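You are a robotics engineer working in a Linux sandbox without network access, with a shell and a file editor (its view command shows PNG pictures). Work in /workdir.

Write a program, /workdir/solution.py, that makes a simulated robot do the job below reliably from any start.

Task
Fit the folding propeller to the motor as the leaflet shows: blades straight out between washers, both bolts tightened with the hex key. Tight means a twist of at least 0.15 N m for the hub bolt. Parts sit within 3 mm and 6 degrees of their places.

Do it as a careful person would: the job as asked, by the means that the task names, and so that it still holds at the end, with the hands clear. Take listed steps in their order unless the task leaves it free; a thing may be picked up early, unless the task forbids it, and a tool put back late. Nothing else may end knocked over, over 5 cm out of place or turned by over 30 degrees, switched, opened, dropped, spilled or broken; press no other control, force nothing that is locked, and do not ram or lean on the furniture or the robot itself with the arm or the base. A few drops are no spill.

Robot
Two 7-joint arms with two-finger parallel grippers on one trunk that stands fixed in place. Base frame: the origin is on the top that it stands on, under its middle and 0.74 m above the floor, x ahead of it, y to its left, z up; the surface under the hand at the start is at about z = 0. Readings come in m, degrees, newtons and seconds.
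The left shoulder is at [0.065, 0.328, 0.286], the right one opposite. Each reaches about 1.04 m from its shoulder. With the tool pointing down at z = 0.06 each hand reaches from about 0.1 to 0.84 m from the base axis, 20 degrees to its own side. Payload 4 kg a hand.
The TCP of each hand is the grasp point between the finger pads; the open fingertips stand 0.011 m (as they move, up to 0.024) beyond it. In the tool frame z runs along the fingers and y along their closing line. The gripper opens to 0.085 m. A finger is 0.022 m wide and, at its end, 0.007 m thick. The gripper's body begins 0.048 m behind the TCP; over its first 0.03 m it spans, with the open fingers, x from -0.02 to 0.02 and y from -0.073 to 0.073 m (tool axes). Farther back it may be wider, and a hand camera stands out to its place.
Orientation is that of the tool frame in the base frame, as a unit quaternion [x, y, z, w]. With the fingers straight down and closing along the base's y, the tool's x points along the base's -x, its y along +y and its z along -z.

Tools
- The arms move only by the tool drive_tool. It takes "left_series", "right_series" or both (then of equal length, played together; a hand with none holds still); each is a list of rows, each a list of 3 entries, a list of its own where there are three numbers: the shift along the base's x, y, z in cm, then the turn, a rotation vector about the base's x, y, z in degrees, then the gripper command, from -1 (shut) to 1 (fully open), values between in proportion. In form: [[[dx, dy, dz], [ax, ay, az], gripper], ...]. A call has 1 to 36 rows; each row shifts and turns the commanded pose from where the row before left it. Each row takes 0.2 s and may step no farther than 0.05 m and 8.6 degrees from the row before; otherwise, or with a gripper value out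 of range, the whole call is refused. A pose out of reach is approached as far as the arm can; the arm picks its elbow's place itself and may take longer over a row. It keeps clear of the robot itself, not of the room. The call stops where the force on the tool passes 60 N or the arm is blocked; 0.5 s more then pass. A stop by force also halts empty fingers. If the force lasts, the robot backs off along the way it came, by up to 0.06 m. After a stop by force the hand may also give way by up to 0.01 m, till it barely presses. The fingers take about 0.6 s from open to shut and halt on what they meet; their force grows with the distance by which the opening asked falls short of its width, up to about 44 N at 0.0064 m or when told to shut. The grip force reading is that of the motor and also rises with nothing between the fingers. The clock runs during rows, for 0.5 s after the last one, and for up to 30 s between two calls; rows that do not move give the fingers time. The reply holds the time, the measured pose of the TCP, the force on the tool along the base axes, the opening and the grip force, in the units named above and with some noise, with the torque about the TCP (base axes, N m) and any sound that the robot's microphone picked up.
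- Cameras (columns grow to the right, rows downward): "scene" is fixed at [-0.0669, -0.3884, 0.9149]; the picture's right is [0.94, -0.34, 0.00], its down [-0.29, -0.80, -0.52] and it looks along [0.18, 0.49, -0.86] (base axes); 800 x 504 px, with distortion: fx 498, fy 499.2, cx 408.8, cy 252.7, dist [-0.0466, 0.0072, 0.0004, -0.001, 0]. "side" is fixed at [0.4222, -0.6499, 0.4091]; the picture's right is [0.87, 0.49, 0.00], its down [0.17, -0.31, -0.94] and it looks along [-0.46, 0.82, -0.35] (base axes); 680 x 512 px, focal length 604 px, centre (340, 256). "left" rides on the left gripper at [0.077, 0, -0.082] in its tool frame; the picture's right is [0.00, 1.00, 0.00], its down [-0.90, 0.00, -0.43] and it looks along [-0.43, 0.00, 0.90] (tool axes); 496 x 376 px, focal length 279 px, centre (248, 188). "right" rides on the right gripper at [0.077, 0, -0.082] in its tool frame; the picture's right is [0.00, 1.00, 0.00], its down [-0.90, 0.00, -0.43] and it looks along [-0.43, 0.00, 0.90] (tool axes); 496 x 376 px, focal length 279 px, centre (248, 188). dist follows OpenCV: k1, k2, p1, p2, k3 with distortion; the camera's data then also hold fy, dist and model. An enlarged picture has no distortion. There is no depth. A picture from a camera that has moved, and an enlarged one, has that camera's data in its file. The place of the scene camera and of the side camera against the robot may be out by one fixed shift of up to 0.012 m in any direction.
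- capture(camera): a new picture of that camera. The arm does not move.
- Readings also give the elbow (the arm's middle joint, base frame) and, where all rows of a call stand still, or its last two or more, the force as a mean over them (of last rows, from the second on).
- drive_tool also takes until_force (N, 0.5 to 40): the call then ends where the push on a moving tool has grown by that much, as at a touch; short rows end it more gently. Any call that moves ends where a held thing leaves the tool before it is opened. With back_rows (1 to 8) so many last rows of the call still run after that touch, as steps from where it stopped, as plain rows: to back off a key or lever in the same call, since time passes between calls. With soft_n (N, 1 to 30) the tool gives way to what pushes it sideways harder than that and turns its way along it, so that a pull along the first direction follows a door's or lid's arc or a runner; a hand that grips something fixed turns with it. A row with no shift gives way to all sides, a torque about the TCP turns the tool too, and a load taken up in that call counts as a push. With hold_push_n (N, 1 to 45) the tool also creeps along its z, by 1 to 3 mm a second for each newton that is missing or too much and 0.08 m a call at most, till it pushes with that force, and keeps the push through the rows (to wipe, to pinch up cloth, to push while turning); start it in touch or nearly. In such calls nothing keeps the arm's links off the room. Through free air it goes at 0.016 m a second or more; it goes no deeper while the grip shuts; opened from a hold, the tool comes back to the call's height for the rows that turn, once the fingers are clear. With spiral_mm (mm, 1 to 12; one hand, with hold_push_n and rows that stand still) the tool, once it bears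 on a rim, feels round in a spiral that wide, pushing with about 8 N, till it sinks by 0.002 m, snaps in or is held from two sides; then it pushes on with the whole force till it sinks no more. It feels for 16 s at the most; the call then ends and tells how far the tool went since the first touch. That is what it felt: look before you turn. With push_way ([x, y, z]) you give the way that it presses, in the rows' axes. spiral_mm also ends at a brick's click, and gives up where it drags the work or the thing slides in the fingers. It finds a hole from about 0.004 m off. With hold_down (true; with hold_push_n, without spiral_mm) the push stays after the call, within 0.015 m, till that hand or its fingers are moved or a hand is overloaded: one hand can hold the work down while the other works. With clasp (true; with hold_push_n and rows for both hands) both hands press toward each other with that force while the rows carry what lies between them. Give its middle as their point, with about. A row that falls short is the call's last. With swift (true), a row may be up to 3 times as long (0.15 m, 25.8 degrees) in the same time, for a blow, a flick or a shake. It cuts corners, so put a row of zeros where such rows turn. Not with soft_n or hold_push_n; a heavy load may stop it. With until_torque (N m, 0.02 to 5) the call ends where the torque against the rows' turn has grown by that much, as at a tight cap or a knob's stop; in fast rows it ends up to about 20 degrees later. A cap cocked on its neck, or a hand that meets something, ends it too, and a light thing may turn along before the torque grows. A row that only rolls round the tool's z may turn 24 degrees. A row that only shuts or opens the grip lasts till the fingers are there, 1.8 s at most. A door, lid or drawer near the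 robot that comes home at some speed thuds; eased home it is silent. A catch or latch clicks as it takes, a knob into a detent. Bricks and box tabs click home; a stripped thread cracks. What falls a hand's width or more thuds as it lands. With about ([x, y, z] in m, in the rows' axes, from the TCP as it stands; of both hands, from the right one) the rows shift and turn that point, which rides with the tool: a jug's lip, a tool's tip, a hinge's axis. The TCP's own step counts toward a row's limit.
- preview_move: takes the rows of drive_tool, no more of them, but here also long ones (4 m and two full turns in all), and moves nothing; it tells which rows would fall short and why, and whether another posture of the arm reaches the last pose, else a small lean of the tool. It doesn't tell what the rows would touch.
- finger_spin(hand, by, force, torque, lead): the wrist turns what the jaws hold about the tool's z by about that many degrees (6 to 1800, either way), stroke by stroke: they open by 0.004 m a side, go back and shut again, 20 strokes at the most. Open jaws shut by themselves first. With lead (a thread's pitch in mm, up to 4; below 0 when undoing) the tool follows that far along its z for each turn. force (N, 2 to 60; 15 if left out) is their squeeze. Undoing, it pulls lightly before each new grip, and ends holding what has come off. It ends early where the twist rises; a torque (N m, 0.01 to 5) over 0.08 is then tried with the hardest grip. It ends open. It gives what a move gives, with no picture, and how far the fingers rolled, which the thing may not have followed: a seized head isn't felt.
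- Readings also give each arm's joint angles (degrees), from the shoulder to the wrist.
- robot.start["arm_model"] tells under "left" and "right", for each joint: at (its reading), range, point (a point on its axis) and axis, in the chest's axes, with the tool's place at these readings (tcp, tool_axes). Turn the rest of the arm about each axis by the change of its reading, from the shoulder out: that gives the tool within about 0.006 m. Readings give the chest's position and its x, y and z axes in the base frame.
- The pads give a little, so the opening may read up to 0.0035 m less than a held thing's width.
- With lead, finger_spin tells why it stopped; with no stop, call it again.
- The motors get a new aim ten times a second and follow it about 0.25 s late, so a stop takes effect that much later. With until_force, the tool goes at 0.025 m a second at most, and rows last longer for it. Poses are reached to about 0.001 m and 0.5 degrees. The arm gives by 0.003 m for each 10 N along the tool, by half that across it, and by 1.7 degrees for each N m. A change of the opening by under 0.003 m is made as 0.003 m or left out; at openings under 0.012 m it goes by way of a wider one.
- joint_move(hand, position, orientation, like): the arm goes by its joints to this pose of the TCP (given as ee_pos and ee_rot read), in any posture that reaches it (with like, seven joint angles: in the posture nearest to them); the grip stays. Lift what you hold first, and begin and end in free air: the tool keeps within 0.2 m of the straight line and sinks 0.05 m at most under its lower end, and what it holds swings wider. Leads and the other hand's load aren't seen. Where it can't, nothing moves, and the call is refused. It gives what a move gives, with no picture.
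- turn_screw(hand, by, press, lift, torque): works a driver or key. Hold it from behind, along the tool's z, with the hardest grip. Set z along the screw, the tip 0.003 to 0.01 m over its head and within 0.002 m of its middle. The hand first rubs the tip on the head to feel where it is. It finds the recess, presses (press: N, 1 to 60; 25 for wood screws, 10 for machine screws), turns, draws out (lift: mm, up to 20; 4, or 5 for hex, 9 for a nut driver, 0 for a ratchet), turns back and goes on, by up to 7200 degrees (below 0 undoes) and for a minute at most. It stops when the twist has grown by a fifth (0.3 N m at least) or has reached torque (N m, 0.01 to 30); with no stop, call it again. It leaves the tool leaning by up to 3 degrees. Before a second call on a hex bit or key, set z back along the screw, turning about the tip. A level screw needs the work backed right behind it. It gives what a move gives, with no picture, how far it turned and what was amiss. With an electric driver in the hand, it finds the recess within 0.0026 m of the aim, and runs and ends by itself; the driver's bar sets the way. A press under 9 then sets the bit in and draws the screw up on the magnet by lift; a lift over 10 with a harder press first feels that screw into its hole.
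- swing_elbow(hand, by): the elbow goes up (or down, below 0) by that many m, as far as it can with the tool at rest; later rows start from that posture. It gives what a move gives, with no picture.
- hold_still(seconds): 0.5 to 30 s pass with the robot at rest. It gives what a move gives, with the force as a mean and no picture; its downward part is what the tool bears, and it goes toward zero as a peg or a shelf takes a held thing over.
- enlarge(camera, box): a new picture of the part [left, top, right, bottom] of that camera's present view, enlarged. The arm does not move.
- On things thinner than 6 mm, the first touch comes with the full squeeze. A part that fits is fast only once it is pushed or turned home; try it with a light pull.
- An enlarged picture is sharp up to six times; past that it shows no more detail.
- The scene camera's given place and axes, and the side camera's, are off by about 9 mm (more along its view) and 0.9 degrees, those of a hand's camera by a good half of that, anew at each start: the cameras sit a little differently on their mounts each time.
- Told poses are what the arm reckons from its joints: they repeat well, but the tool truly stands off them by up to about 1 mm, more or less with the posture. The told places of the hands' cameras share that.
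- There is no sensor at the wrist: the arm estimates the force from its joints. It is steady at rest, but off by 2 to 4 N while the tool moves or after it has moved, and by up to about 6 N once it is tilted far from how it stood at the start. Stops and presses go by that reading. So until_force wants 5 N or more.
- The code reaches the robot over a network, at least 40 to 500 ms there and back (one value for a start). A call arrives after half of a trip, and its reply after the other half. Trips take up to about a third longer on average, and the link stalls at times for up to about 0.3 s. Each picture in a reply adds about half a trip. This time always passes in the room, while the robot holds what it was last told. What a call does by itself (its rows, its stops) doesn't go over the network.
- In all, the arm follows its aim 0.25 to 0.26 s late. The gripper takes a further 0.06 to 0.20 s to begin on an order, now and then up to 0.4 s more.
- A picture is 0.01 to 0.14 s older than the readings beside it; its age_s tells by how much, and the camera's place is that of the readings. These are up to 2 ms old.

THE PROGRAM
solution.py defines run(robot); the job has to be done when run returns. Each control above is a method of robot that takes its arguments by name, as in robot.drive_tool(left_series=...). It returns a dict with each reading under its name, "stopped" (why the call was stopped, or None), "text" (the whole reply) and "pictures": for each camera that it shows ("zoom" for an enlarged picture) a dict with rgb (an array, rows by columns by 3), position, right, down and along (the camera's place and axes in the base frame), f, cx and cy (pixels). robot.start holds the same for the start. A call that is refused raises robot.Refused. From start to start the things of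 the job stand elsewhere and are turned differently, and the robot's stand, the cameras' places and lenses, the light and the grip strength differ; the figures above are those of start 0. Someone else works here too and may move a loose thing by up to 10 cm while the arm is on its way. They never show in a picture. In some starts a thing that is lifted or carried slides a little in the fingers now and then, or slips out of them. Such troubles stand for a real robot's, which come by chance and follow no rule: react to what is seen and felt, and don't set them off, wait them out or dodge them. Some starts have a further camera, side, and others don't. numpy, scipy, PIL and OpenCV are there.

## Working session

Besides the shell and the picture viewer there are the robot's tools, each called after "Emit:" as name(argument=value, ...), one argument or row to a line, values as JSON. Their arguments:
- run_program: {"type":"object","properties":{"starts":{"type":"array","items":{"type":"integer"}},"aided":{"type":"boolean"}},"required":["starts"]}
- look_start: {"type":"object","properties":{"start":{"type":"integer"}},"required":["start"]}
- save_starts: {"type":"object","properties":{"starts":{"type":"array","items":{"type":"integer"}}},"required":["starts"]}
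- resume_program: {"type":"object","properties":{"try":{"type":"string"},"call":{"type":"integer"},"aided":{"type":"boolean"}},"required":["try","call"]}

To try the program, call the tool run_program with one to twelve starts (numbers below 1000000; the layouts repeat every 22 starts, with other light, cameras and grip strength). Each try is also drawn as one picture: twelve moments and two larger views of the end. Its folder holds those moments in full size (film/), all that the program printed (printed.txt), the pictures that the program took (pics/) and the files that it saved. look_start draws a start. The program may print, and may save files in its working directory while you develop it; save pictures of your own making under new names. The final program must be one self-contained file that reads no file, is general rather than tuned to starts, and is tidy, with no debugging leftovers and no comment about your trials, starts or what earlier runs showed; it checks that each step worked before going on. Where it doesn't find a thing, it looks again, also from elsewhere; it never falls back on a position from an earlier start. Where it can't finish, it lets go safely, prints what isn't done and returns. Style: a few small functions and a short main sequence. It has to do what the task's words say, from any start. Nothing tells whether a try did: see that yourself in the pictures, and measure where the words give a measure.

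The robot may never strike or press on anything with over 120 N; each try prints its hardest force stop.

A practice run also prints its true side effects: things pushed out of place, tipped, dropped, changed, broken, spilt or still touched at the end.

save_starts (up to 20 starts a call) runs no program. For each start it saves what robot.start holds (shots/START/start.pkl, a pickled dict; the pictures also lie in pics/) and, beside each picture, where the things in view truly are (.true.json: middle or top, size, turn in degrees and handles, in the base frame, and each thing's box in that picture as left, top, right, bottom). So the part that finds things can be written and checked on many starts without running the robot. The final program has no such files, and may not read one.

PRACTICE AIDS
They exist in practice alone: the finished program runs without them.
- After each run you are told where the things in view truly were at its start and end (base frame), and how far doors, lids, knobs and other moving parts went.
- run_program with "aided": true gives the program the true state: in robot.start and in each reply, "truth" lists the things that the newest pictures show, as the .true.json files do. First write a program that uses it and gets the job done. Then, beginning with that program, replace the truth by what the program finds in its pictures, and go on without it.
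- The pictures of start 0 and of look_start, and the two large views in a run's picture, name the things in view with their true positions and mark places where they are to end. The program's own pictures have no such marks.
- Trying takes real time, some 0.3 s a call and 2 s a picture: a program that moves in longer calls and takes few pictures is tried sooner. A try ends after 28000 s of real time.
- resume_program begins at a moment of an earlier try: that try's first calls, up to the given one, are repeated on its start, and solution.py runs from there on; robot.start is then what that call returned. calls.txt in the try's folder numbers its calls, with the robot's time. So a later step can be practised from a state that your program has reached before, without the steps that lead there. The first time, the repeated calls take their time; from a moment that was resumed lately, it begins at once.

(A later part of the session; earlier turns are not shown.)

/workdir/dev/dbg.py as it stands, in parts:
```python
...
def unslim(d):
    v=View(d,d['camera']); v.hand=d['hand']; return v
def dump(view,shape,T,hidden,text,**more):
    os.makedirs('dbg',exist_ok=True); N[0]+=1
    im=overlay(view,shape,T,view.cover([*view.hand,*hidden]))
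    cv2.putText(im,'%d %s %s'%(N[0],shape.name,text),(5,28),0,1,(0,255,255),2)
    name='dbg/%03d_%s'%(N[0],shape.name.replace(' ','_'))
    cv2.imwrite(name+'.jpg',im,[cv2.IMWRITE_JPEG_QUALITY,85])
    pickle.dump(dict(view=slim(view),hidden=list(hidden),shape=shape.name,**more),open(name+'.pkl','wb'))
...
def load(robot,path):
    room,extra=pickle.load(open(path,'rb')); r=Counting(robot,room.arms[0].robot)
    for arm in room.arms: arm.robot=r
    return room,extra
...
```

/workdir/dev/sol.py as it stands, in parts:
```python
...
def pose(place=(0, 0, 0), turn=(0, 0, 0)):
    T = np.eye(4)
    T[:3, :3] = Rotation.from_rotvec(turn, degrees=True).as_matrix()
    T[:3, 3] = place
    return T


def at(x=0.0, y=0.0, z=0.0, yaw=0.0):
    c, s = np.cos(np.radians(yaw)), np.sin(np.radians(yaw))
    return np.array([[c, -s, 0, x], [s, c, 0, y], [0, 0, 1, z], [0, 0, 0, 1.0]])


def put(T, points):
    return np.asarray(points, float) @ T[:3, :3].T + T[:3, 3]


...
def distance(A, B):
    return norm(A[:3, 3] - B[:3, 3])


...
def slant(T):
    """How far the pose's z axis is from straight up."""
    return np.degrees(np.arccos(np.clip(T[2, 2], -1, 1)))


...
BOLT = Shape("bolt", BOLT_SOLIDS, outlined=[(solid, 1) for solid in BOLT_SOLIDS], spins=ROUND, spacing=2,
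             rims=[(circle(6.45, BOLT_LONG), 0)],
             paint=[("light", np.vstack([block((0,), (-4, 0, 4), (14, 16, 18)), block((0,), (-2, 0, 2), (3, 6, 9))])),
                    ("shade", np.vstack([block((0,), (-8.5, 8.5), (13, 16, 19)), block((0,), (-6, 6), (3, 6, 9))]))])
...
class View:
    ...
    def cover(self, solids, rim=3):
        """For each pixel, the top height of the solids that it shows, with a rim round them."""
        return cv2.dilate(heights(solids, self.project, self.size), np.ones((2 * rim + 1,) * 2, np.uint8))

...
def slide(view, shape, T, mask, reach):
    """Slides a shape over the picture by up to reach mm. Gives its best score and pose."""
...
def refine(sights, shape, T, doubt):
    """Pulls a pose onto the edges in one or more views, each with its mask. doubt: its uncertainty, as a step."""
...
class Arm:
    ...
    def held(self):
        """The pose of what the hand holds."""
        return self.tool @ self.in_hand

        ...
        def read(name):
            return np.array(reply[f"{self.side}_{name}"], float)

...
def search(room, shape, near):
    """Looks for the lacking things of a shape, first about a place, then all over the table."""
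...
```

```bash
cd /workdir; grep -h "check_hold bolt" runs/0[3-6]*/trace.txt | sed 's/.*tilt //' | sort -n | uniq -c | tr '\n' ';'; echo; sed -n 1,200p dev/dbg.py
```

```text
     18 0.0;     34 1.0;      9 2.0;     10 3.0;      4 4.0;      7 5.0;      2 6.0;      1 7.0;      1 9.0;      1 10.0;      1 12.0;      1 17.0;      1 44.0;      2 46.0;      1 57.0;
"""Development hooks: overlays of matches, a trace, checkpoints."""
import sol,os,pickle,time,traceback
from sol import *
np.set_printoptions(precision=2,suppress=True,linewidth=170)
N=[0]; R=[None]; QUIET=[0]; TRUTH={}
def log(*a):
    with open('trace.txt','a') as f: print('[%d]'%(R[0].n if R[0] else 0),*a,file=f)
def overlay(view,shape,T,mask=None,im=None,col=(0,0,255),k=2):
    if im is None: im=cv2.resize(view.rgb[...,::-1].copy(),None,fx=k,fy=k,interpolation=cv2.INTER_LINEAR)
    rows=model_edges(view,shape,T,view.cover([]) if mask is None else mask)
    for u,v in (view.project(put(T,rows[:,:3]))+.5)*k-.5: cv2.circle(im,(int(round(u)),int(round(v))),1,col,-1)
    return im
def slim(view): return dict(rgb=view.rgb,camera=view.camera.copy(),f=view.focal,cx=view.centre[0]+.5,cy=view.centre[1]+.5,hand=view.hand)
def unslim(d):
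    v=View(d,d['camera']); v.hand=d['hand']; return v
def dump(view,shape,T,hidden,text,**more):
    os.makedirs('dbg',exist_ok=True); N[0]+=1
    im=overlay(view,shape,T,view.cover([*view.hand,*hidden]))
    cv2.putText(im,'%d %s %s'%(N[0],shape.name,text),(5,28),0,1,(0,255,255),2)
    name='dbg/%03d_%s'%(N[0],shape.name.replace(' ','_'))
    cv2.imwrite(name+'.jpg',im,[cv2.IMWRITE_JPEG_QUALITY,85])
    pickle.dump(dict(view=slim(view),hidden=list(hidden),shape=shape.name,**more),open(name+'.pkl','wb'))
def near_truth(shape,T):
    if not R[0] or shape.points is None: return ''
    c=put(T,shape.boxes[:,:3].mean(0) if 0 else (shape.points.max(0)+shape.points.min(0))/2)
    k={'washer':'washer','blade':'blade','clamp plate':'plate','bolt':'bolt','hex key':'key','held key':'key'}.get(shape.name)
    ts=[t for t in R[0].truth if k and k in t['name']]
    if not ts: return ''
    t=min(ts,key=lambda t:norm(1000*np.array(t['centre'])-c))
    return 'TRUE-seen %s yaw %.1f tilt %.1f'%((1000*np.array(t['centre'])-c).round(1),(t['yaw']-heading(T[:,0])+90)%180-90,t['tilt'])
_match=sol.match
def match(view,shape,guesses,reach,doubt,hidden=()):
    fit=_match(view,shape,guesses,reach,doubt,hidden)
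    if view.focal>300 and not QUIET[0] and fit.seen>11:
        if shape is HELD_KEY: guesses=[guesses[10],*guesses]
        dump(view,shape,fit.pose,hidden,'q%.2f n%d'%(fit.quality,fit.seen),guesses=guesses,reach=reach,doubt=doubt,fit=tuple(fit))
        log('   #%d'%N[0],sys._getframe(1).f_code.co_name,shape.name,'q%.2f n%d'%(fit.quality,fit.seen),step_between(guesses[0],fit.pose).round(1),near_truth(shape,fit.pose))
    return fit
import sys
def describe(stop):
    T=stop.pose@inv(stop.grasp.in_hand); tilt=np.degrees(np.arcsin(T[2,0]))
    return f"{stop.arm.side[0]} m{stop.merit:.1f} t{tilt:.0f} yaw{heading(np.cross(T[:3,1],(0,0,1))):.0f} at {stop.pose[:3,3].round()}"
def wrap(name,before=None,after=None,owner=sol):
    f=getattr(owner,name)
    def g(*a,**k):
        if before: before(*a,**k)
        try: r=f(*a,**k)
        except Trouble as e:
            if not getattr(e,'told',0): e.told=1; log('!! in',name,':',e)
            raise
        if after: after(r,*a,**k)
        return r
    setattr(owner,name,g)
def hook():
    sol.match=match
    _sf=sol.stray_fit
    def stray_fit(view,shape,pixel,solids):
        QUIET[0]+=1; r=_sf(view,shape,pixel,solids); QUIET[0]-=1
        if r[0]>.5 or view.focal>900:
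            dump(view,shape,r[1],[],'like %.2f'%r[0],pixel=pixel,solids=solids,fit=r,truth=R[0].truth if R[0] else []); log('   #%d'%N[0],'stray',shape.name,'%.2f'%r[0],'f%.0f'%view.focal,r[1][:3,3].round(),'slant %.0f head %.0f'%(slant(r[1]),heading(r[1][:,2])),near_truth(shape,r[1]))
        return r
    sol.stray_fit=stray_fit
    _ft=sol.fallen_things
    def fallen_things(room,views,shape):
        N[0]+=1; n=N[0]; os.makedirs('dbg',exist_ok=True); pickle.dump((room,views,shape,R[0].truth),open('dbg/%03d_fallen.pkl'%n,'wb'))
        for T in _ft(room,views,shape):
            cv2.imwrite('dbg/%03d_fallen.jpg'%n,overlay(views[-1],shape,T)); log('   #%d fallen'%n,shape.name,len(views),T[:3,3].round(),'slant %.1f'%slant(T)); yield T
    sol.fallen_things=fallen_things
    def things(r,room): log('things',[(t.shape.name[:5],*map(int,t.middle().round())) for t in room.things])
    wrap('survey',after=things); wrap('survey_tray',after=things)
    wrap('search',before=lambda room,s,n:log('search',s.name,n.round()),after=lambda r,room,*a:log('found',room.things[-1].middle().round(),'slant %.0f'%slant(room.things[-1].pose),near_truth(room.things[-1].shape,room.things[-1].pose)))
    wrap('pick',before=lambda room,t,s:log(' pick',t.shape.name,describe(s),'w',s.grasp.width,s.grasp.opening),after=lambda r,room,t,s:log('   gap %.1f'%s.arm.gap))
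    wrap('plan_drag',after=lambda r,room,t:log(' drag',t.shape.name,r[0].side,t.middle().round(),r[3].round(),'tilt %.0f'%(180-slant(r[2]))))
    wrap('set_down',before=lambda room,s:log(' set',describe(s)))
    def fd(arm,depth): arm.z0=arm.aim[2,3]
    wrap('feel_down',before=fd,after=lambda r,arm,depth:log('   feel',r,'short %.1f'%(arm.tool[2,3]-arm.z0+depth),'F',arm.force.round(),'z %.1f'%arm.held[2,3] if arm.part else ''))
    wrap('turn_key',after=lambda r,arm,axis,*m,**k:(k or len(m)==1) and log('   turn',r,'yaw %.0f z %.1f'%(heading((inv(axis)@arm.held)[:,0]),arm.held[2,3]),'M %.2f'%arm.moment[2],'F',arm.force.round(),'gap %.1f'%arm.gap))
    wrap('touch',after=lambda r,arm,place,*a:log('      off',(inv(place)@arm.held)[:2,3].round(1),'tip',arm.in_hand[:3,3].round(1),'sl %.1f'%slant(arm.held)))
    wrap('bears_twist',after=lambda r,arm,*a:log('  bears',r,'M %.2f'%arm.moment[2]))
    wrap('tighten',before=lambda arm,angle,axis,floor,top:log(' tighten',angle,axis[:2,3].round(1),'floor %.1f top %.1f'%(floor,top)),after=lambda r,*a:log(' tight',r))
    wrap('vantage',after=lambda r,room,arm,m,T:distance(r,T)>1 and log('   aside %.0f'%distance(r,T)))
    for n in ('travel','get_ready','clear_away'): wrap(n)
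    def begin(room,step):
        k=STEP[0]; STEP[0]+=1; save(room,str(k)); log('STEP',k,step.words,step.number,'t %.0f cpu %.0f'%(R[0].t,time.process_time()))
    for n in ('fit_part','key_round'): wrap(n,before=begin)
    wrap('route',after=lambda r,space,a,b,steady:steady and not r and log('   no level route'))
STEP=[0]
import copyreg
SH={s.name:s for s in [*vars(sol).values(),*MARKS.values()] if isinstance(s,Shape)}
def shape_named(n): return SH[n]
copyreg.pickle(Shape,lambda s:(shape_named,(s.name,)))
copyreg.pickle(View,lambda v:(unslim,(slim(v),)))
class Counting:
    """Counts calls so that a checkpoint knows where to resume."""
    def __init__(s,robot,n=0): s.r=robot; s.n=n; s.start=robot.start; s.Refused=robot.Refused; s.last=None; s.t=0; s.truth=[]; R[0]=s
    def __getattr__(s,name):
        if name.startswith('__'): raise AttributeError(name)
        f=getattr(s.r,name)
        def g(**k):
            s.n+=1
            try: s.last=f(**k)
            except s.Refused as e: log('REFUSED',name,e); raise
            if s.last.get('pictures'): s.truth=s.last.get('truth',[])
            st=s.last['stopped']; s.t=s.last.get('time',s.t)
            if st and 'changed by as much' not in st and 'torque' not in st: log('STOPPED',name,st[:200])
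            for line in s.last['text'].split('\n'):
                if any(w in line for w in ('sound','thud','crack','out of reach')): log('TEXT',line[:200])
            return s.last
        return g
    def __reduce__(s): return (int,(s.n,))
def save(room,tag,**extra):
    pickle.dump((room,extra),open(f'state_{tag}.pkl','wb'))
def load(robot,path):
    room,extra=pickle.load(open(path,'rb')); r=Counting(robot,room.arms[0].robot)
    for arm in room.arms: arm.robot=r
    return room,extra
def resume(robot,folder,k):
    room,_=load(robot,'/workdir/runs/%s/state_%d.pkl'%(folder,k)); STEP[0]=k
    try: sol.work(room)
    except Trouble as e: print('NOT DONE',e)
    sol.clear_away(room)
_hook=hook
def hook():
    _hook()
    _bl=sol.best_lean; last={}
    def best_lean(views,shape,T): last['v']=views; last['T']=T; last['s']=shape; return _bl(views,shape,T)
    sol.best_lean=best_lean
    def lr(r,room,t):
        N[0]+=1; pickle.dump((last['v'],last['s'],last['T'],R[0].truth,t.pose,t.face_up),open('dbg/%03d_round.pkl'%N[0],'wb'))
        cv2.imwrite('dbg/%03d_round.jpg'%N[0],np.hstack([overlay(v,t.shape,t.pose,k=1) for v in last['v']]))
        log('   #%d round'%N[0],t.shape.name,len(last['v']),'face',t.face_up,'slant %.0f'%slant(t.pose),near_truth(t.shape,t.pose))
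    _lr=sol.look_round
    def look_round(room,t): QUIET[0]+=1; r=_lr(room,t); QUIET[0]-=1; lr(r,room,t)
    sol.look_round=look_round
_hook2=hook
def hook():
    _hook2()
    wrap('plan_swing',after=lambda r,room,b,g:log(' swing',r[0].side,'askew %.1f'%heading((inv(g)@b.pose)[:,0]),'tilt %.0f'%(180-slant(r[2][0]))))
    wrap('straighten',after=lambda r,room,b,g:log(' straightened',step_between(g,b.pose).round(1)))
    wrap('inspect',before=lambda room:log(' inspect'),after=lambda r,room:log(' inspected',sorted(t.step for t in room.things if t.step)))
_hook3=hook
def hook():
    _hook3()
    def sw(r,views,T):
        N[0]+=1; cv2.imwrite('dbg/%03d_swung.jpg'%N[0],np.hstack([overlay(v,BLADE,r.pose,v.cover(v.hand),k=1) for v in views]))
        log('   #%d swung q%.2f n%d'%(N[0],r.quality,r.seen),step_between(T,r.pose).round(1),near_truth(BLADE,r.pose))
    wrap('swung_fit',after=sw)
```

```bash
cd /workdir; sed -n 1,320p dev/src/f_planning.py
```

```text
# ---------------------------------------------------------------- planning

RISE = 60.0         # each pick and each placing begins this far above its pose
LOOKING = 46.0      # there the fingers open this wide, for the camera to see between them
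TILTS = (0, 15, 25, 35, 45, -15, -30)
STEEP = (45, 50, 55)        # the tilts for a part that is to be turned over
TIP_IN_SIGHT = ((0, -15), (-10, -15), (-8, -8), (0, -25))       # place along the key's handle, and tilt

# in_hand: the part's pose in the tool's frame; drop: how far above its seat the part is let go;
# delve: how much further the fingertips feel for the ground, where the part is too thin to be caught above it
Grasp = namedtuple("Grasp", "in_hand width opening drop merit delve", defaults=[0])
Stop = namedtuple("Stop", "merit arm grasp pose posture")       # pose: the part's, turned as the hand meets it
Move = namedtuple("Move", "merit first second")                 # the stops at which a part is picked and set down


def finest(options):
    """The option of the highest merit, or None."""
    return max(filter(None, options), key=lambda option: option[0], default=None)


def grasp(point, yaw, tilt, sink, width, merit=0.0, spare=12.0, drop=0.0, inward=None, part=at()):
    """Fingers either side of a point. Their lowest corner is sink below it, and inward from it along their tips."""
    sine, cosine = abs(np.sin(np.radians(tilt))), np.cos(np.radians(tilt))
    inward = inward or min(11.0, 0.5 * sink / max(sine, 1e-6))
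    contact = (np.sign(tilt) * (inward - 11), 0, finger_reach(width) - (sink - inward * sine) / cosine)
    tool = at(*point, yaw) @ pointing_down(tilt) @ at(*np.negative(contact))
    merit -= abs(tilt - 25) / 8 + 4 * (tilt < 0) + max(10 - spare, 0) / 2
    return Grasp(inv(tool) @ part, width, width + spare, drop, merit)


def raising_grasps(height, yaw, width):
    """Slanted grasps of a bolt or the key, at a height on it, that clear the ground both while it lies and when it stands."""
    for tilt, spare in product((45, 50, 55, 60, -30, -35, -40, -45), (10, 6)):
        inward, merit = 22 - 5 / np.cos(np.radians(tilt)), -abs(abs(tilt - 10) - 45) / 3
        yield grasp((0, 0, height), yaw, tilt, inward * abs(np.sin(np.radians(tilt))), width, merit, spare, 1.5, inward)


def shifting_grasps():
    """Grasps of a lying bolt: across its head, end to end, and across its shank."""
    for way, tilt, spare in product((0, 180), (*TILTS, 55), (10, 6)):
        inward = np.clip(90 / (abs(tilt) + 1), 3, 11)
        for skew in (0, -25, 25):
            yield grasp((6, 0, 13), way + skew, tilt, 11, 13, -abs(skew) / 4, spare + abs(skew) / 12, 0, inward, BOLT_LYING)
        yield grasp((0, 0, 13), way + 90, tilt, 11.5, BOLT_LONG, -2, spare, 0, inward, BOLT_LYING)
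        if tilt == 0:
            yield grasp((-10.5, 0, 10.5), way, tilt, 8.5, 8, -2, spare, part=BOLT_LYING)


def grasps(shape, start, goal):
    """The ways to hold a part that is to go from one pose to another."""
    if shape is WASHER:
        on_peg = abs(start[2, 3] - PEGS[0][2, 3]) < 1 or slant(start) > 10
        return ([grasp((0, 0, WASHER_THICK), 0, tilt, 4.5, 30, drop=3) for tilt in TILTS if on_peg] +
                [grasp((0, 0, WASHER_THICK), 0, tilt, 1.9, 30, 2 * (tilt == 0) - 2, 7, 3, 0.5)._replace(delve=6)
                 for tilt in (0, 25, 35, 45, -30)])
    if shape is BLADE:
        if slant(goal) > 90:
            return [grasp((0, 0, ROOT_THICK), 180, tilt, 7, 32) for tilt in STEEP]
        by_root = [grasp((0, 0, ROOT_THICK), way + skew, tilt, 6, 32, -abs(skew) / 10, spare)
                   for way, skew, tilt, spare in product((0, 180), (0, -20, 20), TILTS, (12, 6))]
        return by_root + [grasp((x, 0, 6), way, tilt, 12, 41, -2, drop=8)
                          for way, tilt, x in product((0, 180), TILTS, (75, 110)) if goal[2, 3] == 0]
    if shape is PLATE and slant(goal) > 90:
        return [grasp((-22, 0, PLATE_THICK), 180, tilt, 6.5, 34) for tilt in STEEP]
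    if shape is PLATE:
        return [grasp((x, 0, PLATE_THICK), 0, tilt, 5, 34, -abs(x) / 8, spare)
                for x, tilt, spare in product((0, -18, 18), TILTS, (12, 6))]
    if slant(start) < 30 and shape is BOLT:
        return [grasp((0, 0, BOLT_LONG), 0, tilt, 7, 13) for tilt in TILTS]
    if slant(start) < 30:
        return [grasp((x, 0, KEY_LONG), 0, tilt, 20, 18, x / 5) for x, tilt in TIP_IN_SIGHT]
    if slant(goal) < 30:
        return list(raising_grasps(SHANK + 1.5, 0, 13) if shape is BOLT else raising_grasps(66, 90, 6.5))
    if shape is BOLT:
        return list(shifting_grasps())
    return [grasp((-5, 0, 10), way, tilt, 8, 6.5, part=KEY_LYING) for way, tilt in product((0, 180), TILTS)]


def effort(a, b):
    """What it takes from a merit to go from one posture to another."""
    return np.abs(a - b) @ (1, 1, 1, 1, 1, 1, 0.3) / 60


def postures_for(space, poses, gap):
    """The postures at poses[0] from which the hand can pass through all the poses, each after its merit.

    A merit is 0 at best. After setbacks, chance has a say in it, so that the next plan is another one.
    """
    chain, boxes = space.arm.chain, hand_boxes(gap)
    clearance = 9.0
    for T in poses[::-1]:
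        clearance = min(clearance, space.for_hand(T, boxes) if T[2, 2] < 0 else 0)
        if clearance < 0.5:
            return []
    sequence = [chain.postures(T) for T in poses]
    if any(postures is None for postures in sequence):
        return []
    slack = np.min([chain.slack(postures) for postures in sequence], 0)
    jump = np.abs(np.diff(sequence, axis=0)).max((0, 2), initial=0)
    rows = np.flatnonzero((slack > 4) & (jump < 45))
    if len(rows) == 0:
        return []
    links = np.min([space.for_links(postures[rows], boxes) for postures in (sequence[0], sequence[-1])], 0)
    elbow = chain.forward(sequence[0])[1][:, 3, 2]
    merits = np.minimum(slack[rows] - 20, 0) / 4 + np.minimum(links - FAR, 0) / 5 + (elbow[rows] - elbow.max()) / 40
    merits += np.sqrt(clearance) - 3 - 3 * (sequence[0][rows, 5] < 0) - 3 * (sequence[0][rows, 1] < 0)
    return list(zip(merits[links >= 2] - space.room.setbacks * DICE.random(), sequence[0][rows[links >= 2]]))


def way_on(shape, T, grip):
    """Where the hand can't just let go of a part at the pose T and rise: its poses before it opens, and after."""
    tool = T @ inv(grip.in_hand)
    if shape is BLADE and slant(T) > 90:        # the blade swings down about its tip, turning between the fingers
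        swung = [T @ at(BLADE_LONG) @ pose(turn=(0, angle, 0)) @ at(-BLADE_LONG) for angle in (11, 22, 33, 44)]
        return [at(*(S - T)[:3, 3]) @ tool for S in swung], []
    if shape is KEY and slant(T) < 30 and grip.width < 10:      # the fingers are under its handle
        return [], [tool @ at(z=-back) for back in (35, 70)]
    return [], []


def stops_at(space, shape, T, grip):
    """Ways for a hand to meet a part at the pose T with this grasp. Those near one that has failed rank low."""
    def strain(turned):
        wrist = put(turned @ inv(grip.in_hand), (0, 0, -space.arm.chain.lengths[2]))
        return abs(norm(wrist - space.arm.chain.shoulder) - 420) + DICE.normal(0, 20 * space.room.setbacks)

    def by_turn():
        turns, askew = [T @ at(yaw=spin) for spin in shape.spins], 0.13 if shape.spins is ROUND else 0.7
        failed = [miss.pose @ inv(miss.grasp.in_hand) for miss in space.room.misses]
        for turned in sorted((S for S in turns if abs(S[2, :3] @ grip.in_hand[1, :3]) < askew), key=strain):
            tools = [at(z=z) @ turned @ inv(grip.in_hand) for z in (RISE, RISE / 2, 0)]
            found = postures_for(space, sum(way_on(shape, turned, grip), tools), grip.opening)
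            if found and space.for_hand(tools[0], hand_boxes(LOOKING)) > 0:
                doubt = 4 * sum(norm(step_between(tools[-1], S)) < 20 for S in failed)
                yield [Stop(merit + grip.merit - doubt, space.arm, grip, turned, posture) for merit, posture in found]
                if max(merit for merit, _ in found) - doubt > -1.5:
                    return

    case = (T.tobytes(), grip.in_hand.tobytes(), grip.opening)
    if case not in space.known:
        space.known[case] = sum(islice(by_turn(), 6), [])
    return space.known[case]


def best_move(spaces, shape, start, goal):
    """The best move of a part from one pose to another, by either arm, or None."""
    best, choices = None, product(spaces, grasps(shape, start, goal))
    for space, grip in sorted(choices, key=lambda choice: (-choice[1].merit, -choice[0].arm.busy)):
        if best and 2 * grip.merit < best.merit + 6:
            break
        firsts = stops_at(space, shape, start, grip)
        for second in firsts and stops_at(space, shape, at(z=grip.drop) @ goal, grip):
            merits = [first.merit for first in firsts] - effort(np.array([first.posture for first in firsts]), second.posture)
            best = finest([best, Move(merits.max() + second.merit, firsts[merits.argmax()], second)])
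    return best


def resting_places(room, thing):
    """Free places on the table where a part can be put down to be taken anew, the near and roomy ones first."""
    places = [at(*DICE.uniform((40, -850, 0, 0), (400, 850, 0, 360))) @ LYING.get(thing.shape, at()) for _ in range(6000)]
    places = [T for T in places if 40 < put(T, thing.shape.points[-1])[0] < 400]
    rooms, corners = room.room_round(thing, places), thing.shape.points[::40]
    merits = [min(free, 60) - distance(T, thing.pose) / 15 + DICE.normal(0, 15) for T, free in zip(places, rooms)]
    return [places[i] for i in np.argsort(merits)[::-1] if rooms[i] > 20 and min(map(room.from_edge, put(places[i], corners))) > 45][:60]


def on_end(shape, place):
    """The pose in which a blade or the plate stands on its end, past the upright, and will fall on a place turned over."""
    T = place @ at(shape.points[:, 0].max()) @ pose(turn=(0, 68, 0)) @ at(-shape.points[:, 0].max()) @ pose(turn=(180, 0, 0))
    return at(z=-put(T, shape.points)[:, 2].min()) @ T


def plan_move(room, thing, goals):
    """A move that takes a part to the first of the goals that it can, or else to a place on the way. Or None."""
    def to_goal(start):
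        return next(filter(None, (best_move(spaces, thing.shape, start, goal) for goal in goals)), None)

    spaces, relays = [Space(room, arm, without=thing) for arm in room.arms], []
    if (direct := to_goal(thing.pose)) or thing.shape in LYING and not thing.is_fallen():
        return direct
    for place in resting_places(room, thing):
        there = best_move(spaces, thing.shape, thing.pose, place)
        if onward := there and to_goal(place):
            relays.append(there._replace(merit=there.merit + onward.merit))
        if len(relays) == 4:
            break
    return finest(relays)


def open_shifts(room, thing):
    """The shifts by which a part can be dragged without meeting anything, those that end in the open first."""
    points = put(thing.pose, thing.shape.points)
    balls = np.vstack([MAST, *(arm.chain.column() for arm in room.arms), *(t.balls(0) for t in room.things if t is not thing)])
    heights_over = balls[:, 2] - points[:, 2].min()
    low, high = balls[(heights_over > 1) & (heights_over - balls[:, 3] < np.ptp(points[:, 2]) + 5)], balls[heights_over > 15]

    def gap(shift, some):
        return (cdist(points[::5, :2] + shift[:2], some[:, :2]) - some[:, 3]).min(initial=150)

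    shifts = [shift for shift in np.vstack([circle(length, 0, corners=16) for length in (25, 60)])
              if min(map(room.from_edge, points[::9] + shift)) > min(35, *map(room.from_edge, points[::9]))
              and min(gap(share * shift, low) for share in np.linspace(0.1, 1, 10)) > min(gap(0 * shift, low), 4) - 1]
    return sorted(shifts, key=lambda shift: DICE.normal(0, 3 * room.setbacks) - gap(shift, high))


def plan_drag(room, thing):
    """An arm, its posture, the pose in which its shut fingertips press on a part, and the shift that frees the part.

    The hand goes in by the way on which it comes out, so that it can reach under a blade.
    """
    top = thing.middle() * (1, 1, 0) + (0, 0, put(thing.pose, thing.shape.points)[:, 2].max())
    tools = [inv(grasp(top, yaw, tilt, 0, 0).in_hand) for yaw, tilt in product(ROUND, (0, 20, 35, 45, 55))]
    tools += [at(*-13 * tool[:2, 2]) @ tool for tool in tools if thing.shape is WASHER]         # on its near edge
    spaces = [Space(room, arm, without=thing) for arm in room.arms]
    ways = [(space, tool) for space, tool in product(spaces, tools) if postures_for(space, [tool], 0)]
    for shift in open_shifts(room, thing):
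        path = np.array([at(*shift[:2] * share, z) for share, z in ((1, RISE), (1, 25), (1, 0), (0.5, 0), (0, 6), (0, 0))])
        if best := finest((merit, space.arm, posture, tool, shift)
                          for space, tool in ways for merit, posture in postures_for(space, path @ tool, 0)):
            return best[1:]
    raise Trouble(f"neither arm can get at a {thing.shape.name}")


def plan_swing(room, blade, goal):
    """An arm, its posture, and the tool poses in which it lifts a blade over its rest's lip and turns it about its post."""
    askew = heading((inv(goal) @ blade.pose)[:, 0])
    start = at(*(goal - blade.pose)[:3, 3]) @ blade.pose
    lift = 0 if any(bolt.tight for bolt in room.every(BOLT)) else 3.5
    raised = [goal @ at(yaw=yaw) @ pose(turn=(0, -lift, 0)) for yaw in np.linspace(askew, 0, int(abs(askew) / 6) + 2)]
    spaces, options = [Space(room, arm, without=blade) for arm in room.arms], []
    for space, (x, chord), way, tilt in product(spaces, ((75, 41), (115, 41), (180, 31)), (0, 180), TILTS):
        grip = grasp((x, 0, 6), way, tilt, 15, chord)
        tools = [T @ inv(grip.in_hand) for T in (at(z=RISE) @ start, start, *raised, goal, at(z=RISE) @ goal)]
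        options += [(merit + grip.merit, space.arm, posture, tools) for merit, posture in postures_for(space, tools, 60)]
    if not options:
        raise Trouble("neither arm can get at a blade")
    return finest(options)[1:]


def steadied(arm, postures, rows):
    """Postures near the given ones in which the held part's pose has these third rows: its slant and its height."""
    held = arm.chain.forward(postures)[0] @ arm.in_hand
    up = (held[:, :3, :3] @ rows[:, :3, None])[..., 0]
    axes = np.cross(up, (0, 0, 1)) + 1e-9
    lean = np.arctan2(norm(axes, axis=1), up[:, 2]) / norm(axes, axis=1)
    held[:, :3, :3], held[:, 2, 3] = Rotation.from_rotvec(axes * lean[:, None]).as_matrix() @ held[:, :3, :3], rows[:, 3]
    return arm.chain.polished(postures, held @ inv(arm.in_hand), 4)


def leg(arm, a, b, steady):
    """Postures from a to b, straight in the joints or, if steady, evenly in the held part's slant and height."""
    postures = np.linspace(a, b, int(np.abs(b - a) @ (9, 9, 7, 7, 5, 5, 3) / 15) + 2)
    if not steady:
        return postures
    first, last = arm.chain.forward(np.array([a, b]))[0] @ arm.in_hand
    return steadied(arm, postures, np.linspace(first[2], last[2], len(postures)))


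def route(space, start, goal, steady):
    """Legs that lead from one posture to another through free space, or None."""
    def free(a, b):
        postures = leg(arm, a, b, steady)
        return np.abs(np.diff(postures, axis=0)).max() < 12 and space.on_the_way(postures) >= least

    def shortened(path):
        reach = next((i for i in range(len(path) - 1, 1, -1) if free(path[0], path[i])), 1)
        return [leg(arm, path[0], path[reach], steady)] + (shortened(path[reach:]) if reach + 1 < len(path) else [])

    arm, trees = space.arm, [[[start]], [[goal]]]       # each tree a list of paths from its root
    least = min(0.0, *(space.on_the_way(posture[None]) for posture in (start, goal))) - 0.5
    for attempt in range(300 if steady else 600):
        grown, other = trees[attempt % 2], trees[1 - attempt % 2]
        path = grown[0]
        if attempt:
            aim = start + DICE.random() * (goal - start) + DICE.normal(0, 15 + attempt / 12, 7)
            path = min(grown, key=lambda p: norm(p[-1] - aim))
            aim = path[-1] + (aim - path[-1]) * min(1, DICE.uniform(15, 60) / norm(aim - path[-1]))
            if steady:
                row = (arm.chain.forward(grown[0][0][None])[0] @ arm.in_hand)[:, 2]
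                aim = steadied(arm, aim[None], row + (0, 0, 0, DICE.uniform(0, 30 + attempt)))[0]
            if not free(path[-1], aim):
                continue
            path = path + [aim]
            grown.append(path)
        back = min(other, key=lambda p: norm(p[-1] - path[-1]))
        if free(path[-1], back[-1]):
            whole = path + back[::-1]
            return shortened(whole[::-1] if attempt % 2 else whole)
    return None


def waypoints(chain, postures):
    """Those postures of a leg between which the joints can go straight, and the tool does nearly so."""
    tools, direct = (chain.forward(p)[0] for p in (postures, np.linspace(postures[0], postures[-1], len(postures))))
    half = len(postures) // 2
    stray = (norm(direct - tools, axis=1) @ (50, 50, 50, 1)).max()
    bulge = norm(direct[half, :3, 3] - direct[[0, -1], :3, 3].mean(0))
    if half < 2 or stray < 18 and bulge < 35 and np.abs(postures[-1] - postures[0]).max() < 130:
        return [postures[-1]]
    return waypoints(chain, postures[:half + 1]) + waypoints(chain, postures[half:])


def travel(room, arm, goal):
    """Takes an arm to a posture, after parking the other one. What it holds is carried level where that can be."""
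    other = room.other(arm)
    if goal is not PARKED and other.busy:
        travel(room, other, PARKED)
    for _ in range(4):
        space = Space(room, arm, 15, other.joints, arm.part)
        legs = arm.part and route(space, arm.joints, goal, True) or route(space, arm.joints, goal, False)
        if not legs:
            break
        with suppress(arm.robot.Refused):
            for posture in [posture for postures in legs for posture in waypoints(arm.chain, postures)]:
                if stopped := arm.swing(posture):
                    raise Trouble(f"the {arm.side} arm was stopped on its way: {stopped}")
            return
    raise Trouble(f"the {arm.side} arm finds no free way")
```

```bash
cd /workdir; cat > dev/o20.py <<'E'
import glob,re
for f in sorted(glob.glob('/workdir/runs/0[3-9]*/trace.txt')):
    L=open(f).read().split('\n'); i=0
    while i<len(L):
        if 'pick bolt' in L[i]:
            t=re.search(r't(-?\d+) yaw',L[i])[1]; j=i+1; holds=[];feels=0;dest=''
            while j<len(L) and 'STEP' not in L[j] and 'pick ' not in L[j]:
                if ' set ' in L[j]: dest=L[j].split(' at ')[1]
                if 'check_hold' in L[j]: m=re.search(r'#(\d+).* q(\S+) .*tilt (\S+)',L[j]); m and holds.append('#%s q%s %s°'%(m[1],m[2],m[3][:-2]))
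                if 'feel' in L[j] and dest: feels+=1
                j+=1
            if holds: print(f.split('/')[3],'t'+t,'plate' if '68.' in dest or '69.' in dest else 'sleeve',feels,holds)
        i+=1
E
python3 dev/o20.py | awk '{$1=substr($1,1,3) substr($1,10)}1' | cut -c1-110
```

```text
0300 t25 plate 1 ['#41 q0.94 4°']
0300 t-35 sleeve 1 ['#47 q0.87 0°']
0300 t25 plate 1 ['#51 q0.93 1°']
0302 t25 plate 1 ['#69 q0.94 1°']
0302 t-35 sleeve 1 ['#75 q0.86 2°']
0302 t25 plate 1 ['#79 q0.88 2°']
0304 t25 plate 1 ['#42 q0.97 2°']
0304 t35 plate 1 ['#46 q0.94 3°']
0440 t25 plate 4 ['#45 q0.95 1°', '#47 q0.98 9°']
0440 t25 plate 9 ['#51 q0.67 57°', '#53 q0.67 46°', '#55 q0.60 46°']
0441 t-35 sleeve 1 ['#98 q0.88 1°']
0441 t25 plate 1 ['#102 q0.95 1°']
0490 t25 plate 1 ['#43 q0.92 1°']
0490 t-35 sleeve 1 ['#49 q0.84 1°']
0490 t25 plate 1 ['#53 q0.81 1°']
0497 t25 plate 1 ['#42 q0.96 3°']
0497 t-15 sleeve 1 ['#60 q0.74 3°']
0497 t25 plate 1 ['#64 q0.83 0°']
0561 t-35 sleeve 1 ['#55 q0.85 1°']
0561 t35 plate 1 ['#59 q0.90 0°']
0561 t-35 sleeve 1 ['#65 q0.85 2°']
0561 t35 plate 7 ['#69 q0.87 5°', '#71 q0.93 5°']
0562 t25 plate 1 ['#47 q0.92 1°']
0562 t-35 sleeve 1 ['#53 q0.82 0°']
0562 t25 plate 1 ['#57 q0.78 3°']
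0563 t25 plate 1 ['#58 q0.97 0°']
0563 t45 sleeve 1 ['#91 q0.38 1°']
0563 t35 plate 1 ['#96 q0.81 3°']
0567 t25 plate 1 ['#55 q0.92 0°']
0569 t25 plate 1 ['#41 q0.89 1°']
0569 t25 plate 1 ['#45 q0.93 3°']
0591 t-35 sleeve 1 ['#69 q0.69 5°']
0591 t-40 sleeve 1 ['#81 q0.65 1°']
0591 t35 plate 1 ['#85 q0.90 0°']
0591 t-35 sleeve 1 ['#89 q0.76 1°']
0591 t45 plate 1 ['#93 q0.81 2°']
05910 t25 plate 1 ['#64 q0.79 5°']
05910 t25 plate 1 ['#68 q0.98 0°']
05911 t25 plate 1 ['#46 q0.97 1°']
05911 t-35 sleeve 1 ['#50 q0.71 1°']
05911 t35 plate 1 ['#54 q0.95 1°']
05912 t25 plate 1 ['#1180 q0.94 2°']
05912 t-35 sleeve 1 ['#1186 q0.69 1°']
05912 t25 plate 1 ['#1190 q0.57 1°']
0597 t25 plate 1 ['#55 q0.96 0°']
0597 t-35 sleeve 1 ['#66 q0.81 1°']
0597 t25 plate 1 ['#70 q0.77 5°']
0598 t25 plate 2 ['#79 q0.90 6°', '#81 q0.90 6°']
0598 t-40 sleeve 1 ['#93 q0.68 1°']
0598 t25 plate 1 ['#97 q0.94 3°']
06014 t25 plate 1 ['#42 q0.95 1°']
06014 t25 plate 1 ['#46 q0.88 1°']
06016 t25 plate 1 ['#53 q0.90 1°']
06016 t45 plate 1 ['#57 q0.99 3°']
06018 t25 plate 1 ['#40 q0.89 0°']
06018 t45 plate 1 ['#44 q0.87 4°']
06515 t25 plate 1 ['#40 q0.90 2°']
06515 t25 plate 1 ['#44 q0.93 1°']
06516 t25 plate 1 ['#51 q0.91 0°']
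06516 t45 plate 1 ['#55 q0.85 0°']
06519 t25 plate 1 ['#42 q0.89 0°']
06519 t25 plate 1 ['#46 q0.91 1°']
0654 t25 plate 1 ['#40 q0.91 1°']
0654 t35 plate 1 ['#44 q0.95 0°']
0660 t25 plate 1 ['#45 q0.98 0°']
0660 t-35 sleeve 1 ['#54 q0.87 1°']
0660 t25 plate 1 ['#61 q0.87 1°']
06613 t-20 sleeve 1 ['#54 q0.74 0°']
06613 t25 plate 1 ['#58 q0.88 2°']
06613 t-35 sleeve 1 ['#67 q0.67 1°']
06613 t25 plate 1 ['#74 q0.94 1°']
06616 t25 plate 1 ['#47 q0.89 0°']
06616 t45 plate 5 ['#51 q0.66 5°', '#53 q0.70 5°']
06617 t25 plate 18 ['#56 q0.85 7°', '#58 q0.70 10°', '#60 q0.63 17°', '#62 q0.61 44°']
06617 t25 plate 2 ['#97 q0.71 4°', '#99 q0.51 12°']
06617 t-30 sleeve 1 ['#155 q0.80 1°']
06617 t25 plate 2 ['#159 q0.49 1°', '#161 q0.53 1°']
0665 t25 plate 1 ['#43 q0.94 3°']
0665 t-20 sleeve 1 ['#52 q0.76 2°']
0665 t25 plate 1 ['#59 q0.81 3°']
0666 t25 plate 1 ['#63 q0.83 4°']
0666 t25 plate 1 ['#67 q0.94 0°']
```

```bash
cd /workdir/dev; sed -n 1,58p src/c_pictures.py; sed -n 1,60p src/a_geometry.py | grep -A7 "def nudged\|def step_between"; cat > o21.py <<'E'
import glob,re,pickle,sys
from dbg import *
import sol
S=[]
for f in sorted(glob.glob('/workdir/runs/0[3-9]*/trace.txt')):
    for l in open(f):
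        m=re.search(r'#(\d+) check_hold bolt.*TRUE-seen \[(.*?)\].*tilt (\S+)',l)
        if m:
            p=glob.glob(f[:-9]+'dbg/%03d_bolt.pkl'%int(m[1]))
            if p:
                d=pickle.load(open(p[0],'rb')); T=d['fit'][0]
                c=put(T,(0,0,10))+np.array(m[2].split(),float)
                S.append((f.split('/')[3]+'#'+m[1],d,c,float(m[3])))
pickle.dump(S,open('/tmp/held.pkl','wb')); print(len(S))
E
python3 o21.py
```

```text
# ---------------------------------------------------------------- pictures

Fit = namedtuple("Fit", "pose quality seen")    # quality: share of the edges in view that were found
HUES = {"red": (-14, 10, 0.55), "orange": (11, 33, 0.5), "yellow": (37, 60, 0.5), "green": (100, 160, 0.17),
        "blue": (205, 235, 0.45)}       # from, to, least saturation


class View:
    """One picture with the pose of its camera (x right, y down, z along the view)."""

    def __init__(self, picture, camera):
        self.rgb, self.camera = np.asarray(picture["rgb"]), camera
        self.focal, self.centre = picture["f"], np.array([picture["cx"], picture["cy"]]) - 0.5
        self.size = np.array(self.rgb.shape[1::-1])
        self.smooth = cv2.GaussianBlur(np.sqrt(self.rgb.astype(np.float32) * 255), (0, 0), 0.9)
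        self.hand = []      # solids of the robot that stand in the way

    @cached_property
    def colours(self):
        """For each colour, the pixels that show it."""
        hue, strength, value = cv2.split(cv2.cvtColor(cv2.blur(self.rgb, (2, 2)) / np.float32(255), cv2.COLOR_RGB2HSV))
        found = {name: ((hue - low) % 360 < high - low) & (strength > least) for name, (low, high, least) in HUES.items()}
        dark = value < 0.75 * np.median(value[found["green"]] if found["green"].any() else value)
        found.update(dark=dark & (strength < 0.25) & ~found["green"], grey=~dark & (strength < 0.17))
        return {name: pixels.astype(np.float32) for name, pixels in found.items()}

    def project(self, points):
        p = (points - self.camera[:3, 3]) @ self.camera[:3, :3]
        return p[..., :2] / np.maximum(p[..., 2:], 5) * self.focal + self.centre

    def ground(self, pixel, z):
        """The point at height z that a pixel shows."""
        ray = self.camera[:3, :3] @ np.r_[(pixel - self.centre) / self.focal, 1]
        return self.camera[:3, 3] + ray * (z - self.camera[2, 3]) / ray[2]

    def scale(self, point):
        """Pixels for each mm at a point."""
        return self.focal / max(5, (point - self.camera[:3, 3]) @ self.camera[:3, 2])

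    def sample(self, image, pixels):
        pixels = pixels.astype(np.float32)
        return cv2.remap(image, pixels[..., 0], pixels[..., 1], cv2.INTER_LINEAR, borderMode=cv2.BORDER_REPLICATE)

    def brightness(self, points):
        return self.sample(self.smooth, self.project(points)[None])[0].mean(1)

    def cover(self, solids, rim=3):
        """For each pixel, the top height of the solids that it shows, with a rim round them."""
        return cv2.dilate(heights(solids, self.project, self.size), np.ones((2 * rim + 1,) * 2, np.uint8))

    def shows(self, points, mask):
        """Which points are in the picture and not under something in the mask."""
        pixels = self.project(points)
        inside = ((pixels > 3) & (pixels < self.size - 4)).all(-1)
        column, row = np.moveaxis(np.where(inside[..., None], pixels, 0).astype(int), -1, 0)
        return inside & (mask[row, column] <= np.maximum(points[..., 2], 0))


def nudged(T, step):
    """T shifted by step[:3] and turned about its own origin by step[3:], in the base axes."""
    N = pose(turn=step[3:]) @ T
    N[:3, 3] = T[:3, 3] + step[:3]
    return N


def step_between(A, B):
    """The step that nudges pose A into pose B."""
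    turn = Rotation.from_matrix(B[:3, :3] @ A[:3, :3].T).as_rotvec(degrees=True)
93
```

```bash
cd /workdir/dev; cat > o22.py <<'E'
import pickle,sys
from dbg import *
import sol,lib
S=pickle.load(open('/tmp/held.pkl','rb'))
def lean_of(v,T):
    a=v.camera[:3,0]; f=np.cross(a,(0,0,1)); f/=norm(f)
    return np.degrees(np.arcsin(T[:3,2]@f)),np.degrees(np.arcsin(T[:3,2]@a))
ims=[];E=[]
for name,d,c,tilt in S:
    v=unslim(d['view']); T=d['guesses'][0]; head=at(*put(T,(0,0,16)))
    G=[head@pose(turn=v.camera[:3,0]*a)@inv(head)@T for a in range(-12,13,4)]
    mask=v.cover(v.hand)
    fits=[refine([(v,mask)],BOLT,slide(v,BOLT,g,mask,8)[1],(3,3,.1,2,2,.01)) for g in G]
    b=max(fits,key=lambda f:f.quality*min(f.seen,130))
    ang=np.degrees(np.arccos(abs(T[:3,2]@(T[:3,3]-v.camera[:3,3]))/distance(T,v.camera)))
    e=abs(slant(b.pose)-tilt); 
    if tilt<20: E.append(e)
    if e>2.5 or tilt>4: print(name,'ang %.0f'%ang,'true',tilt,'est',np.round(lean_of(v,b.pose),1),'q %.2f old %.2f'%(b.quality,d['fit'][1]),[int(100*f.quality) for f in fits])
print(np.percentile(E,(50,75,90,100)))
E
python3 o22.py
```

```text
030_start0#41 ang 10 true 4.0 est [-14.6   0. ] q 0.96 old 0.94 [95, 83, 88, 97, 97, 78, 58]
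030_start2#79 ang 12 true 2.0 est [5.1 0.2] q 0.82 old 0.88 [70, 67, 80, 88, 82, 80, 59]
044_start0#45 ang 2 true 1.0 est [-12.8   0. ] q 0.91 old 0.95 [71, 75, 70, 72, 91, 91, 91]
044_start0#47 ang 10 true 9.0 est [-3.3  0.6] q 0.93 old 0.98 [51, 63, 73, 70, 84, 88, 92]
044_start0#51 ang 2 true 57.0 est [-25.8   1.7] q 0.60 old 0.67 [60, 53, 50, 54, 52, 58, 51]
044_start0#53 ang 8 true 46.0 est [-2.2  4.2] q 0.56 old 0.67 [62, 66, 63, 55, 54, 57, 56]
044_start0#55 ang 7 true 46.0 est [-10.6   2.6] q 0.64 old 0.60 [55, 63, 52, 54, 63, 54, 53]
049_start0#53 ang 10 true 1.0 est [-9.1  1. ] q 0.86 old 0.81 [84, 85, 66, 80, 77, 79, 75]
049_start7#64 ang 11 true 0.0 est [-13.9   0.3] q 0.87 old 0.83 [86, 79, 84, 82, 86, 76, 51]
056_start1#59 ang 4 true 0.0 est [-4. -0.] q 0.94 old 0.90 [89, 89, 94, 86, 84, 84, 69]
056_start1#69 ang 3 true 5.0 est [-4.4 -0.2] q 0.92 old 0.87 [69, 91, 91, 78, 74, 68, 63]
056_start1#71 ang 4 true 5.0 est [-6.8 -0.6] q 0.99 old 0.93 [75, 98, 98, 95, 73, 72, 69]
056_start2#47 ang 12 true 1.0 est [8.7 0.2] q 0.87 old 0.92 [78, 87, 91, 93, 91, 87, 87]
056_start2#57 ang 12 true 3.0 est [7.3 0.7] q 0.94 old 0.78 [57, 63, 78, 86, 89, 88, 93]
056_start3#58 ang 12 true 0.0 est [ 9.7 -0.5] q 0.87 old 0.97 [95, 71, 96, 96, 96, 85, 86]
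056_start3#96 ang 4 true 3.0 est [-7.1 -0.1] q 0.97 old 0.81 [83, 76, 97, 73, 73, 76, 75]
056_start7#55 ang 11 true 0.0 est [10.3 -0.9] q 0.86 old 0.92 [74, 93, 93, 93, 93, 85, 83]
056_start9#41 ang 13 true 1.0 est [ 5.2 -0.6] q 0.89 old 0.89 [81, 81, 85, 85, 88, 84, 87]
056_start9#45 ang 13 true 3.0 est [-12.8  -0.2] q 0.93 old 0.93 [92, 90, 90, 90, 90, 82, 32]
059_start1#69 ang 18 true 5.0 est [-8.3  1.3] q 0.78 old 0.69 [78, 76, 77, 69, 69, 63, 73]
059_start1#81 ang 14 true 1.0 est [-5.4  1.3] q 0.69 old 0.65 [66, 68, 68, 67, 73, 69, 63]
059_start1#85 ang 3 true 0.0 est [-7.8 -1.6] q 0.90 old 0.90 [88, 89, 90, 90, 89, 89, 65]
059_start1#93 ang 5 true 2.0 est [5.3 1. ] q 0.91 old 0.81 [72, 84, 83, 82, 91, 84, 80]
059_start10#64 ang 13 true 5.0 est [ 6.4 -1.8] q 0.89 old 0.79 [93, 90, 91, 83, 78, 85, 88]
059_start11#46 ang 11 true 1.0 est [5.2 0.1] q 0.96 old 0.97 [94, 75, 81, 98, 97, 94, 96]
059_start11#54 ang 3 true 1.0 est [-8.  1.] q 0.98 old 0.95 [97, 97, 97, 92, 94, 92, 67]
059_start12#1180 ang 10 true 2.0 est [10.4 -1. ] q 0.86 old 0.94 [91, 78, 82, 95, 97, 82, 86]
059_start12#1186 ang 19 true 1.0 est [-5.9 -1.7] q 0.73 old 0.69 [69, 73, 63, 64, 44, 44, 42]
059_start12#1190 ang 10 true 1.0 est [ 7.  -2.1] q 0.63 old 0.57 [58, 65, 62, 58, 51, 63, 48]
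059_start7#70 ang 11 true 5.0 est [ 6.7 -2.6] q 0.85 old 0.77 [64, 68, 64, 88, 88, 84, 75]
059_start8#79 ang 11 true 6.0 est [8.4 1.5] q 0.92 old 0.90 [76, 82, 92, 98, 98, 92, 92]
059_start8#81 ang 11 true 6.0 est [9.5 2. ] q 0.93 old 0.90 [68, 82, 97, 97, 98, 93, 90]
059_start8#93 ang 14 true 1.0 est [-4.9  0.8] q 0.66 old 0.68 [65, 65, 65, 66, 66, 63, 54]
059_start8#97 ang 11 true 3.0 est [4.  4.7] q 0.94 old 0.94 [66, 75, 94, 92, 94, 81, 72]
060_start16#53 ang 9 true 1.0 est [8.5 2.1] q 0.91 old 0.90 [78, 84, 75, 92, 92, 90, 85]
060_start18#40 ang 11 true 0.0 est [ 6.5 -0.3] q 0.94 old 0.89 [91, 74, 82, 81, 94, 93, 89]
065_start15#40 ang 10 true 2.0 est [ 9.4 -2. ] q 0.86 old 0.90 [86, 74, 90, 90, 94, 84, 86]
065_start16#55 ang 7 true 0.0 est [-2.  -2.2] q 0.88 old 0.85 [66, 81, 83, 87, 82, 86, 79]
065_start19#42 ang 11 true 0.0 est [ 8.8 -4. ] q 0.90 old 0.89 [95, 79, 83, 85, 87, 90, 84]
065_start4#40 ang 11 true 1.0 est [4.8 1.9] q 0.94 old 0.91 [95, 72, 84, 92, 88, 94, 65]
065_start4#44 ang 3 true 0.0 est [-6.8 -1.5] q 0.98 old 0.95 [97, 96, 96, 90, 91, 91, 71]
066_start0#61 ang 10 true 1.0 est [-13.5   0.3] q 0.94 old 0.87 [93, 78, 74, 83, 87, 72, 76]
066_start13#54 ang 20 true 0.0 est [-1.9  2.3] q 0.81 old 0.74 [70, 72, 81, 81, 71, 75, 70]
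066_start13#74 ang 12 true 1.0 est [7.2 0.8] q 0.88 old 0.94 [78, 91, 88, 89, 90, 88, 85]
066_start16#47 ang 9 true 0.0 est [-7.8  0. ] q 0.94 old 0.89 [92, 90, 94, 90, 92, 85, 80]
066_start16#51 ang 7 true 5.0 est [-8.8 -0. ] q 0.95 old 0.66 [94, 97, 95, 95, 69, 79, 82]
066_start16#53 ang 8 true 5.0 est [-9.  -1.2] q 0.97 old 0.70 [97, 95, 97, 73, 74, 86, 84]
066_start17#56 ang 13 true 7.0 est [-12.6   0.3] q 1.00 old 0.85 [100, 98, 86, 85, 80, 77, 49]
066_start17#58 ang 12 true 10.0 est [-10.8   0.8] q 0.96 old 0.70 [94, 80, 95, 74, 81, 79, 51]
066_start17#60 ang 13 true 17.0 est [-12.1   0.4] q 0.97 old 0.63 [96, 82, 81, 79, 61, 71, 52]
066_start17#62 ang 12 true 44.0 est [4.7 1.5] q 0.65 old 0.61 [50, 57, 60, 61, 63, 65, 54]
066_start17#99 ang 13 true 12.0 est [-8.6  0.9] q 0.81 old 0.51 [78, 74, 80, 53, 52, 60, 59]
066_start17#159 ang 13 true 1.0 est [-10.2  -1.5] q 0.83 old 0.49 [82, 79, 59, 46, 58, 55, 68]
066_start17#161 ang 13 true 1.0 est [-12.    0.7] q 0.99 old 0.53 [98, 98, 98, 57, 54, 56, 58]
066_start6#63 ang 12 true 4.0 est [-14.   -0.8] q 0.93 old 0.83 [92, 88, 88, 88, 71, 83, 58]
[ 2.88  6.18  9.66 13.91]
```

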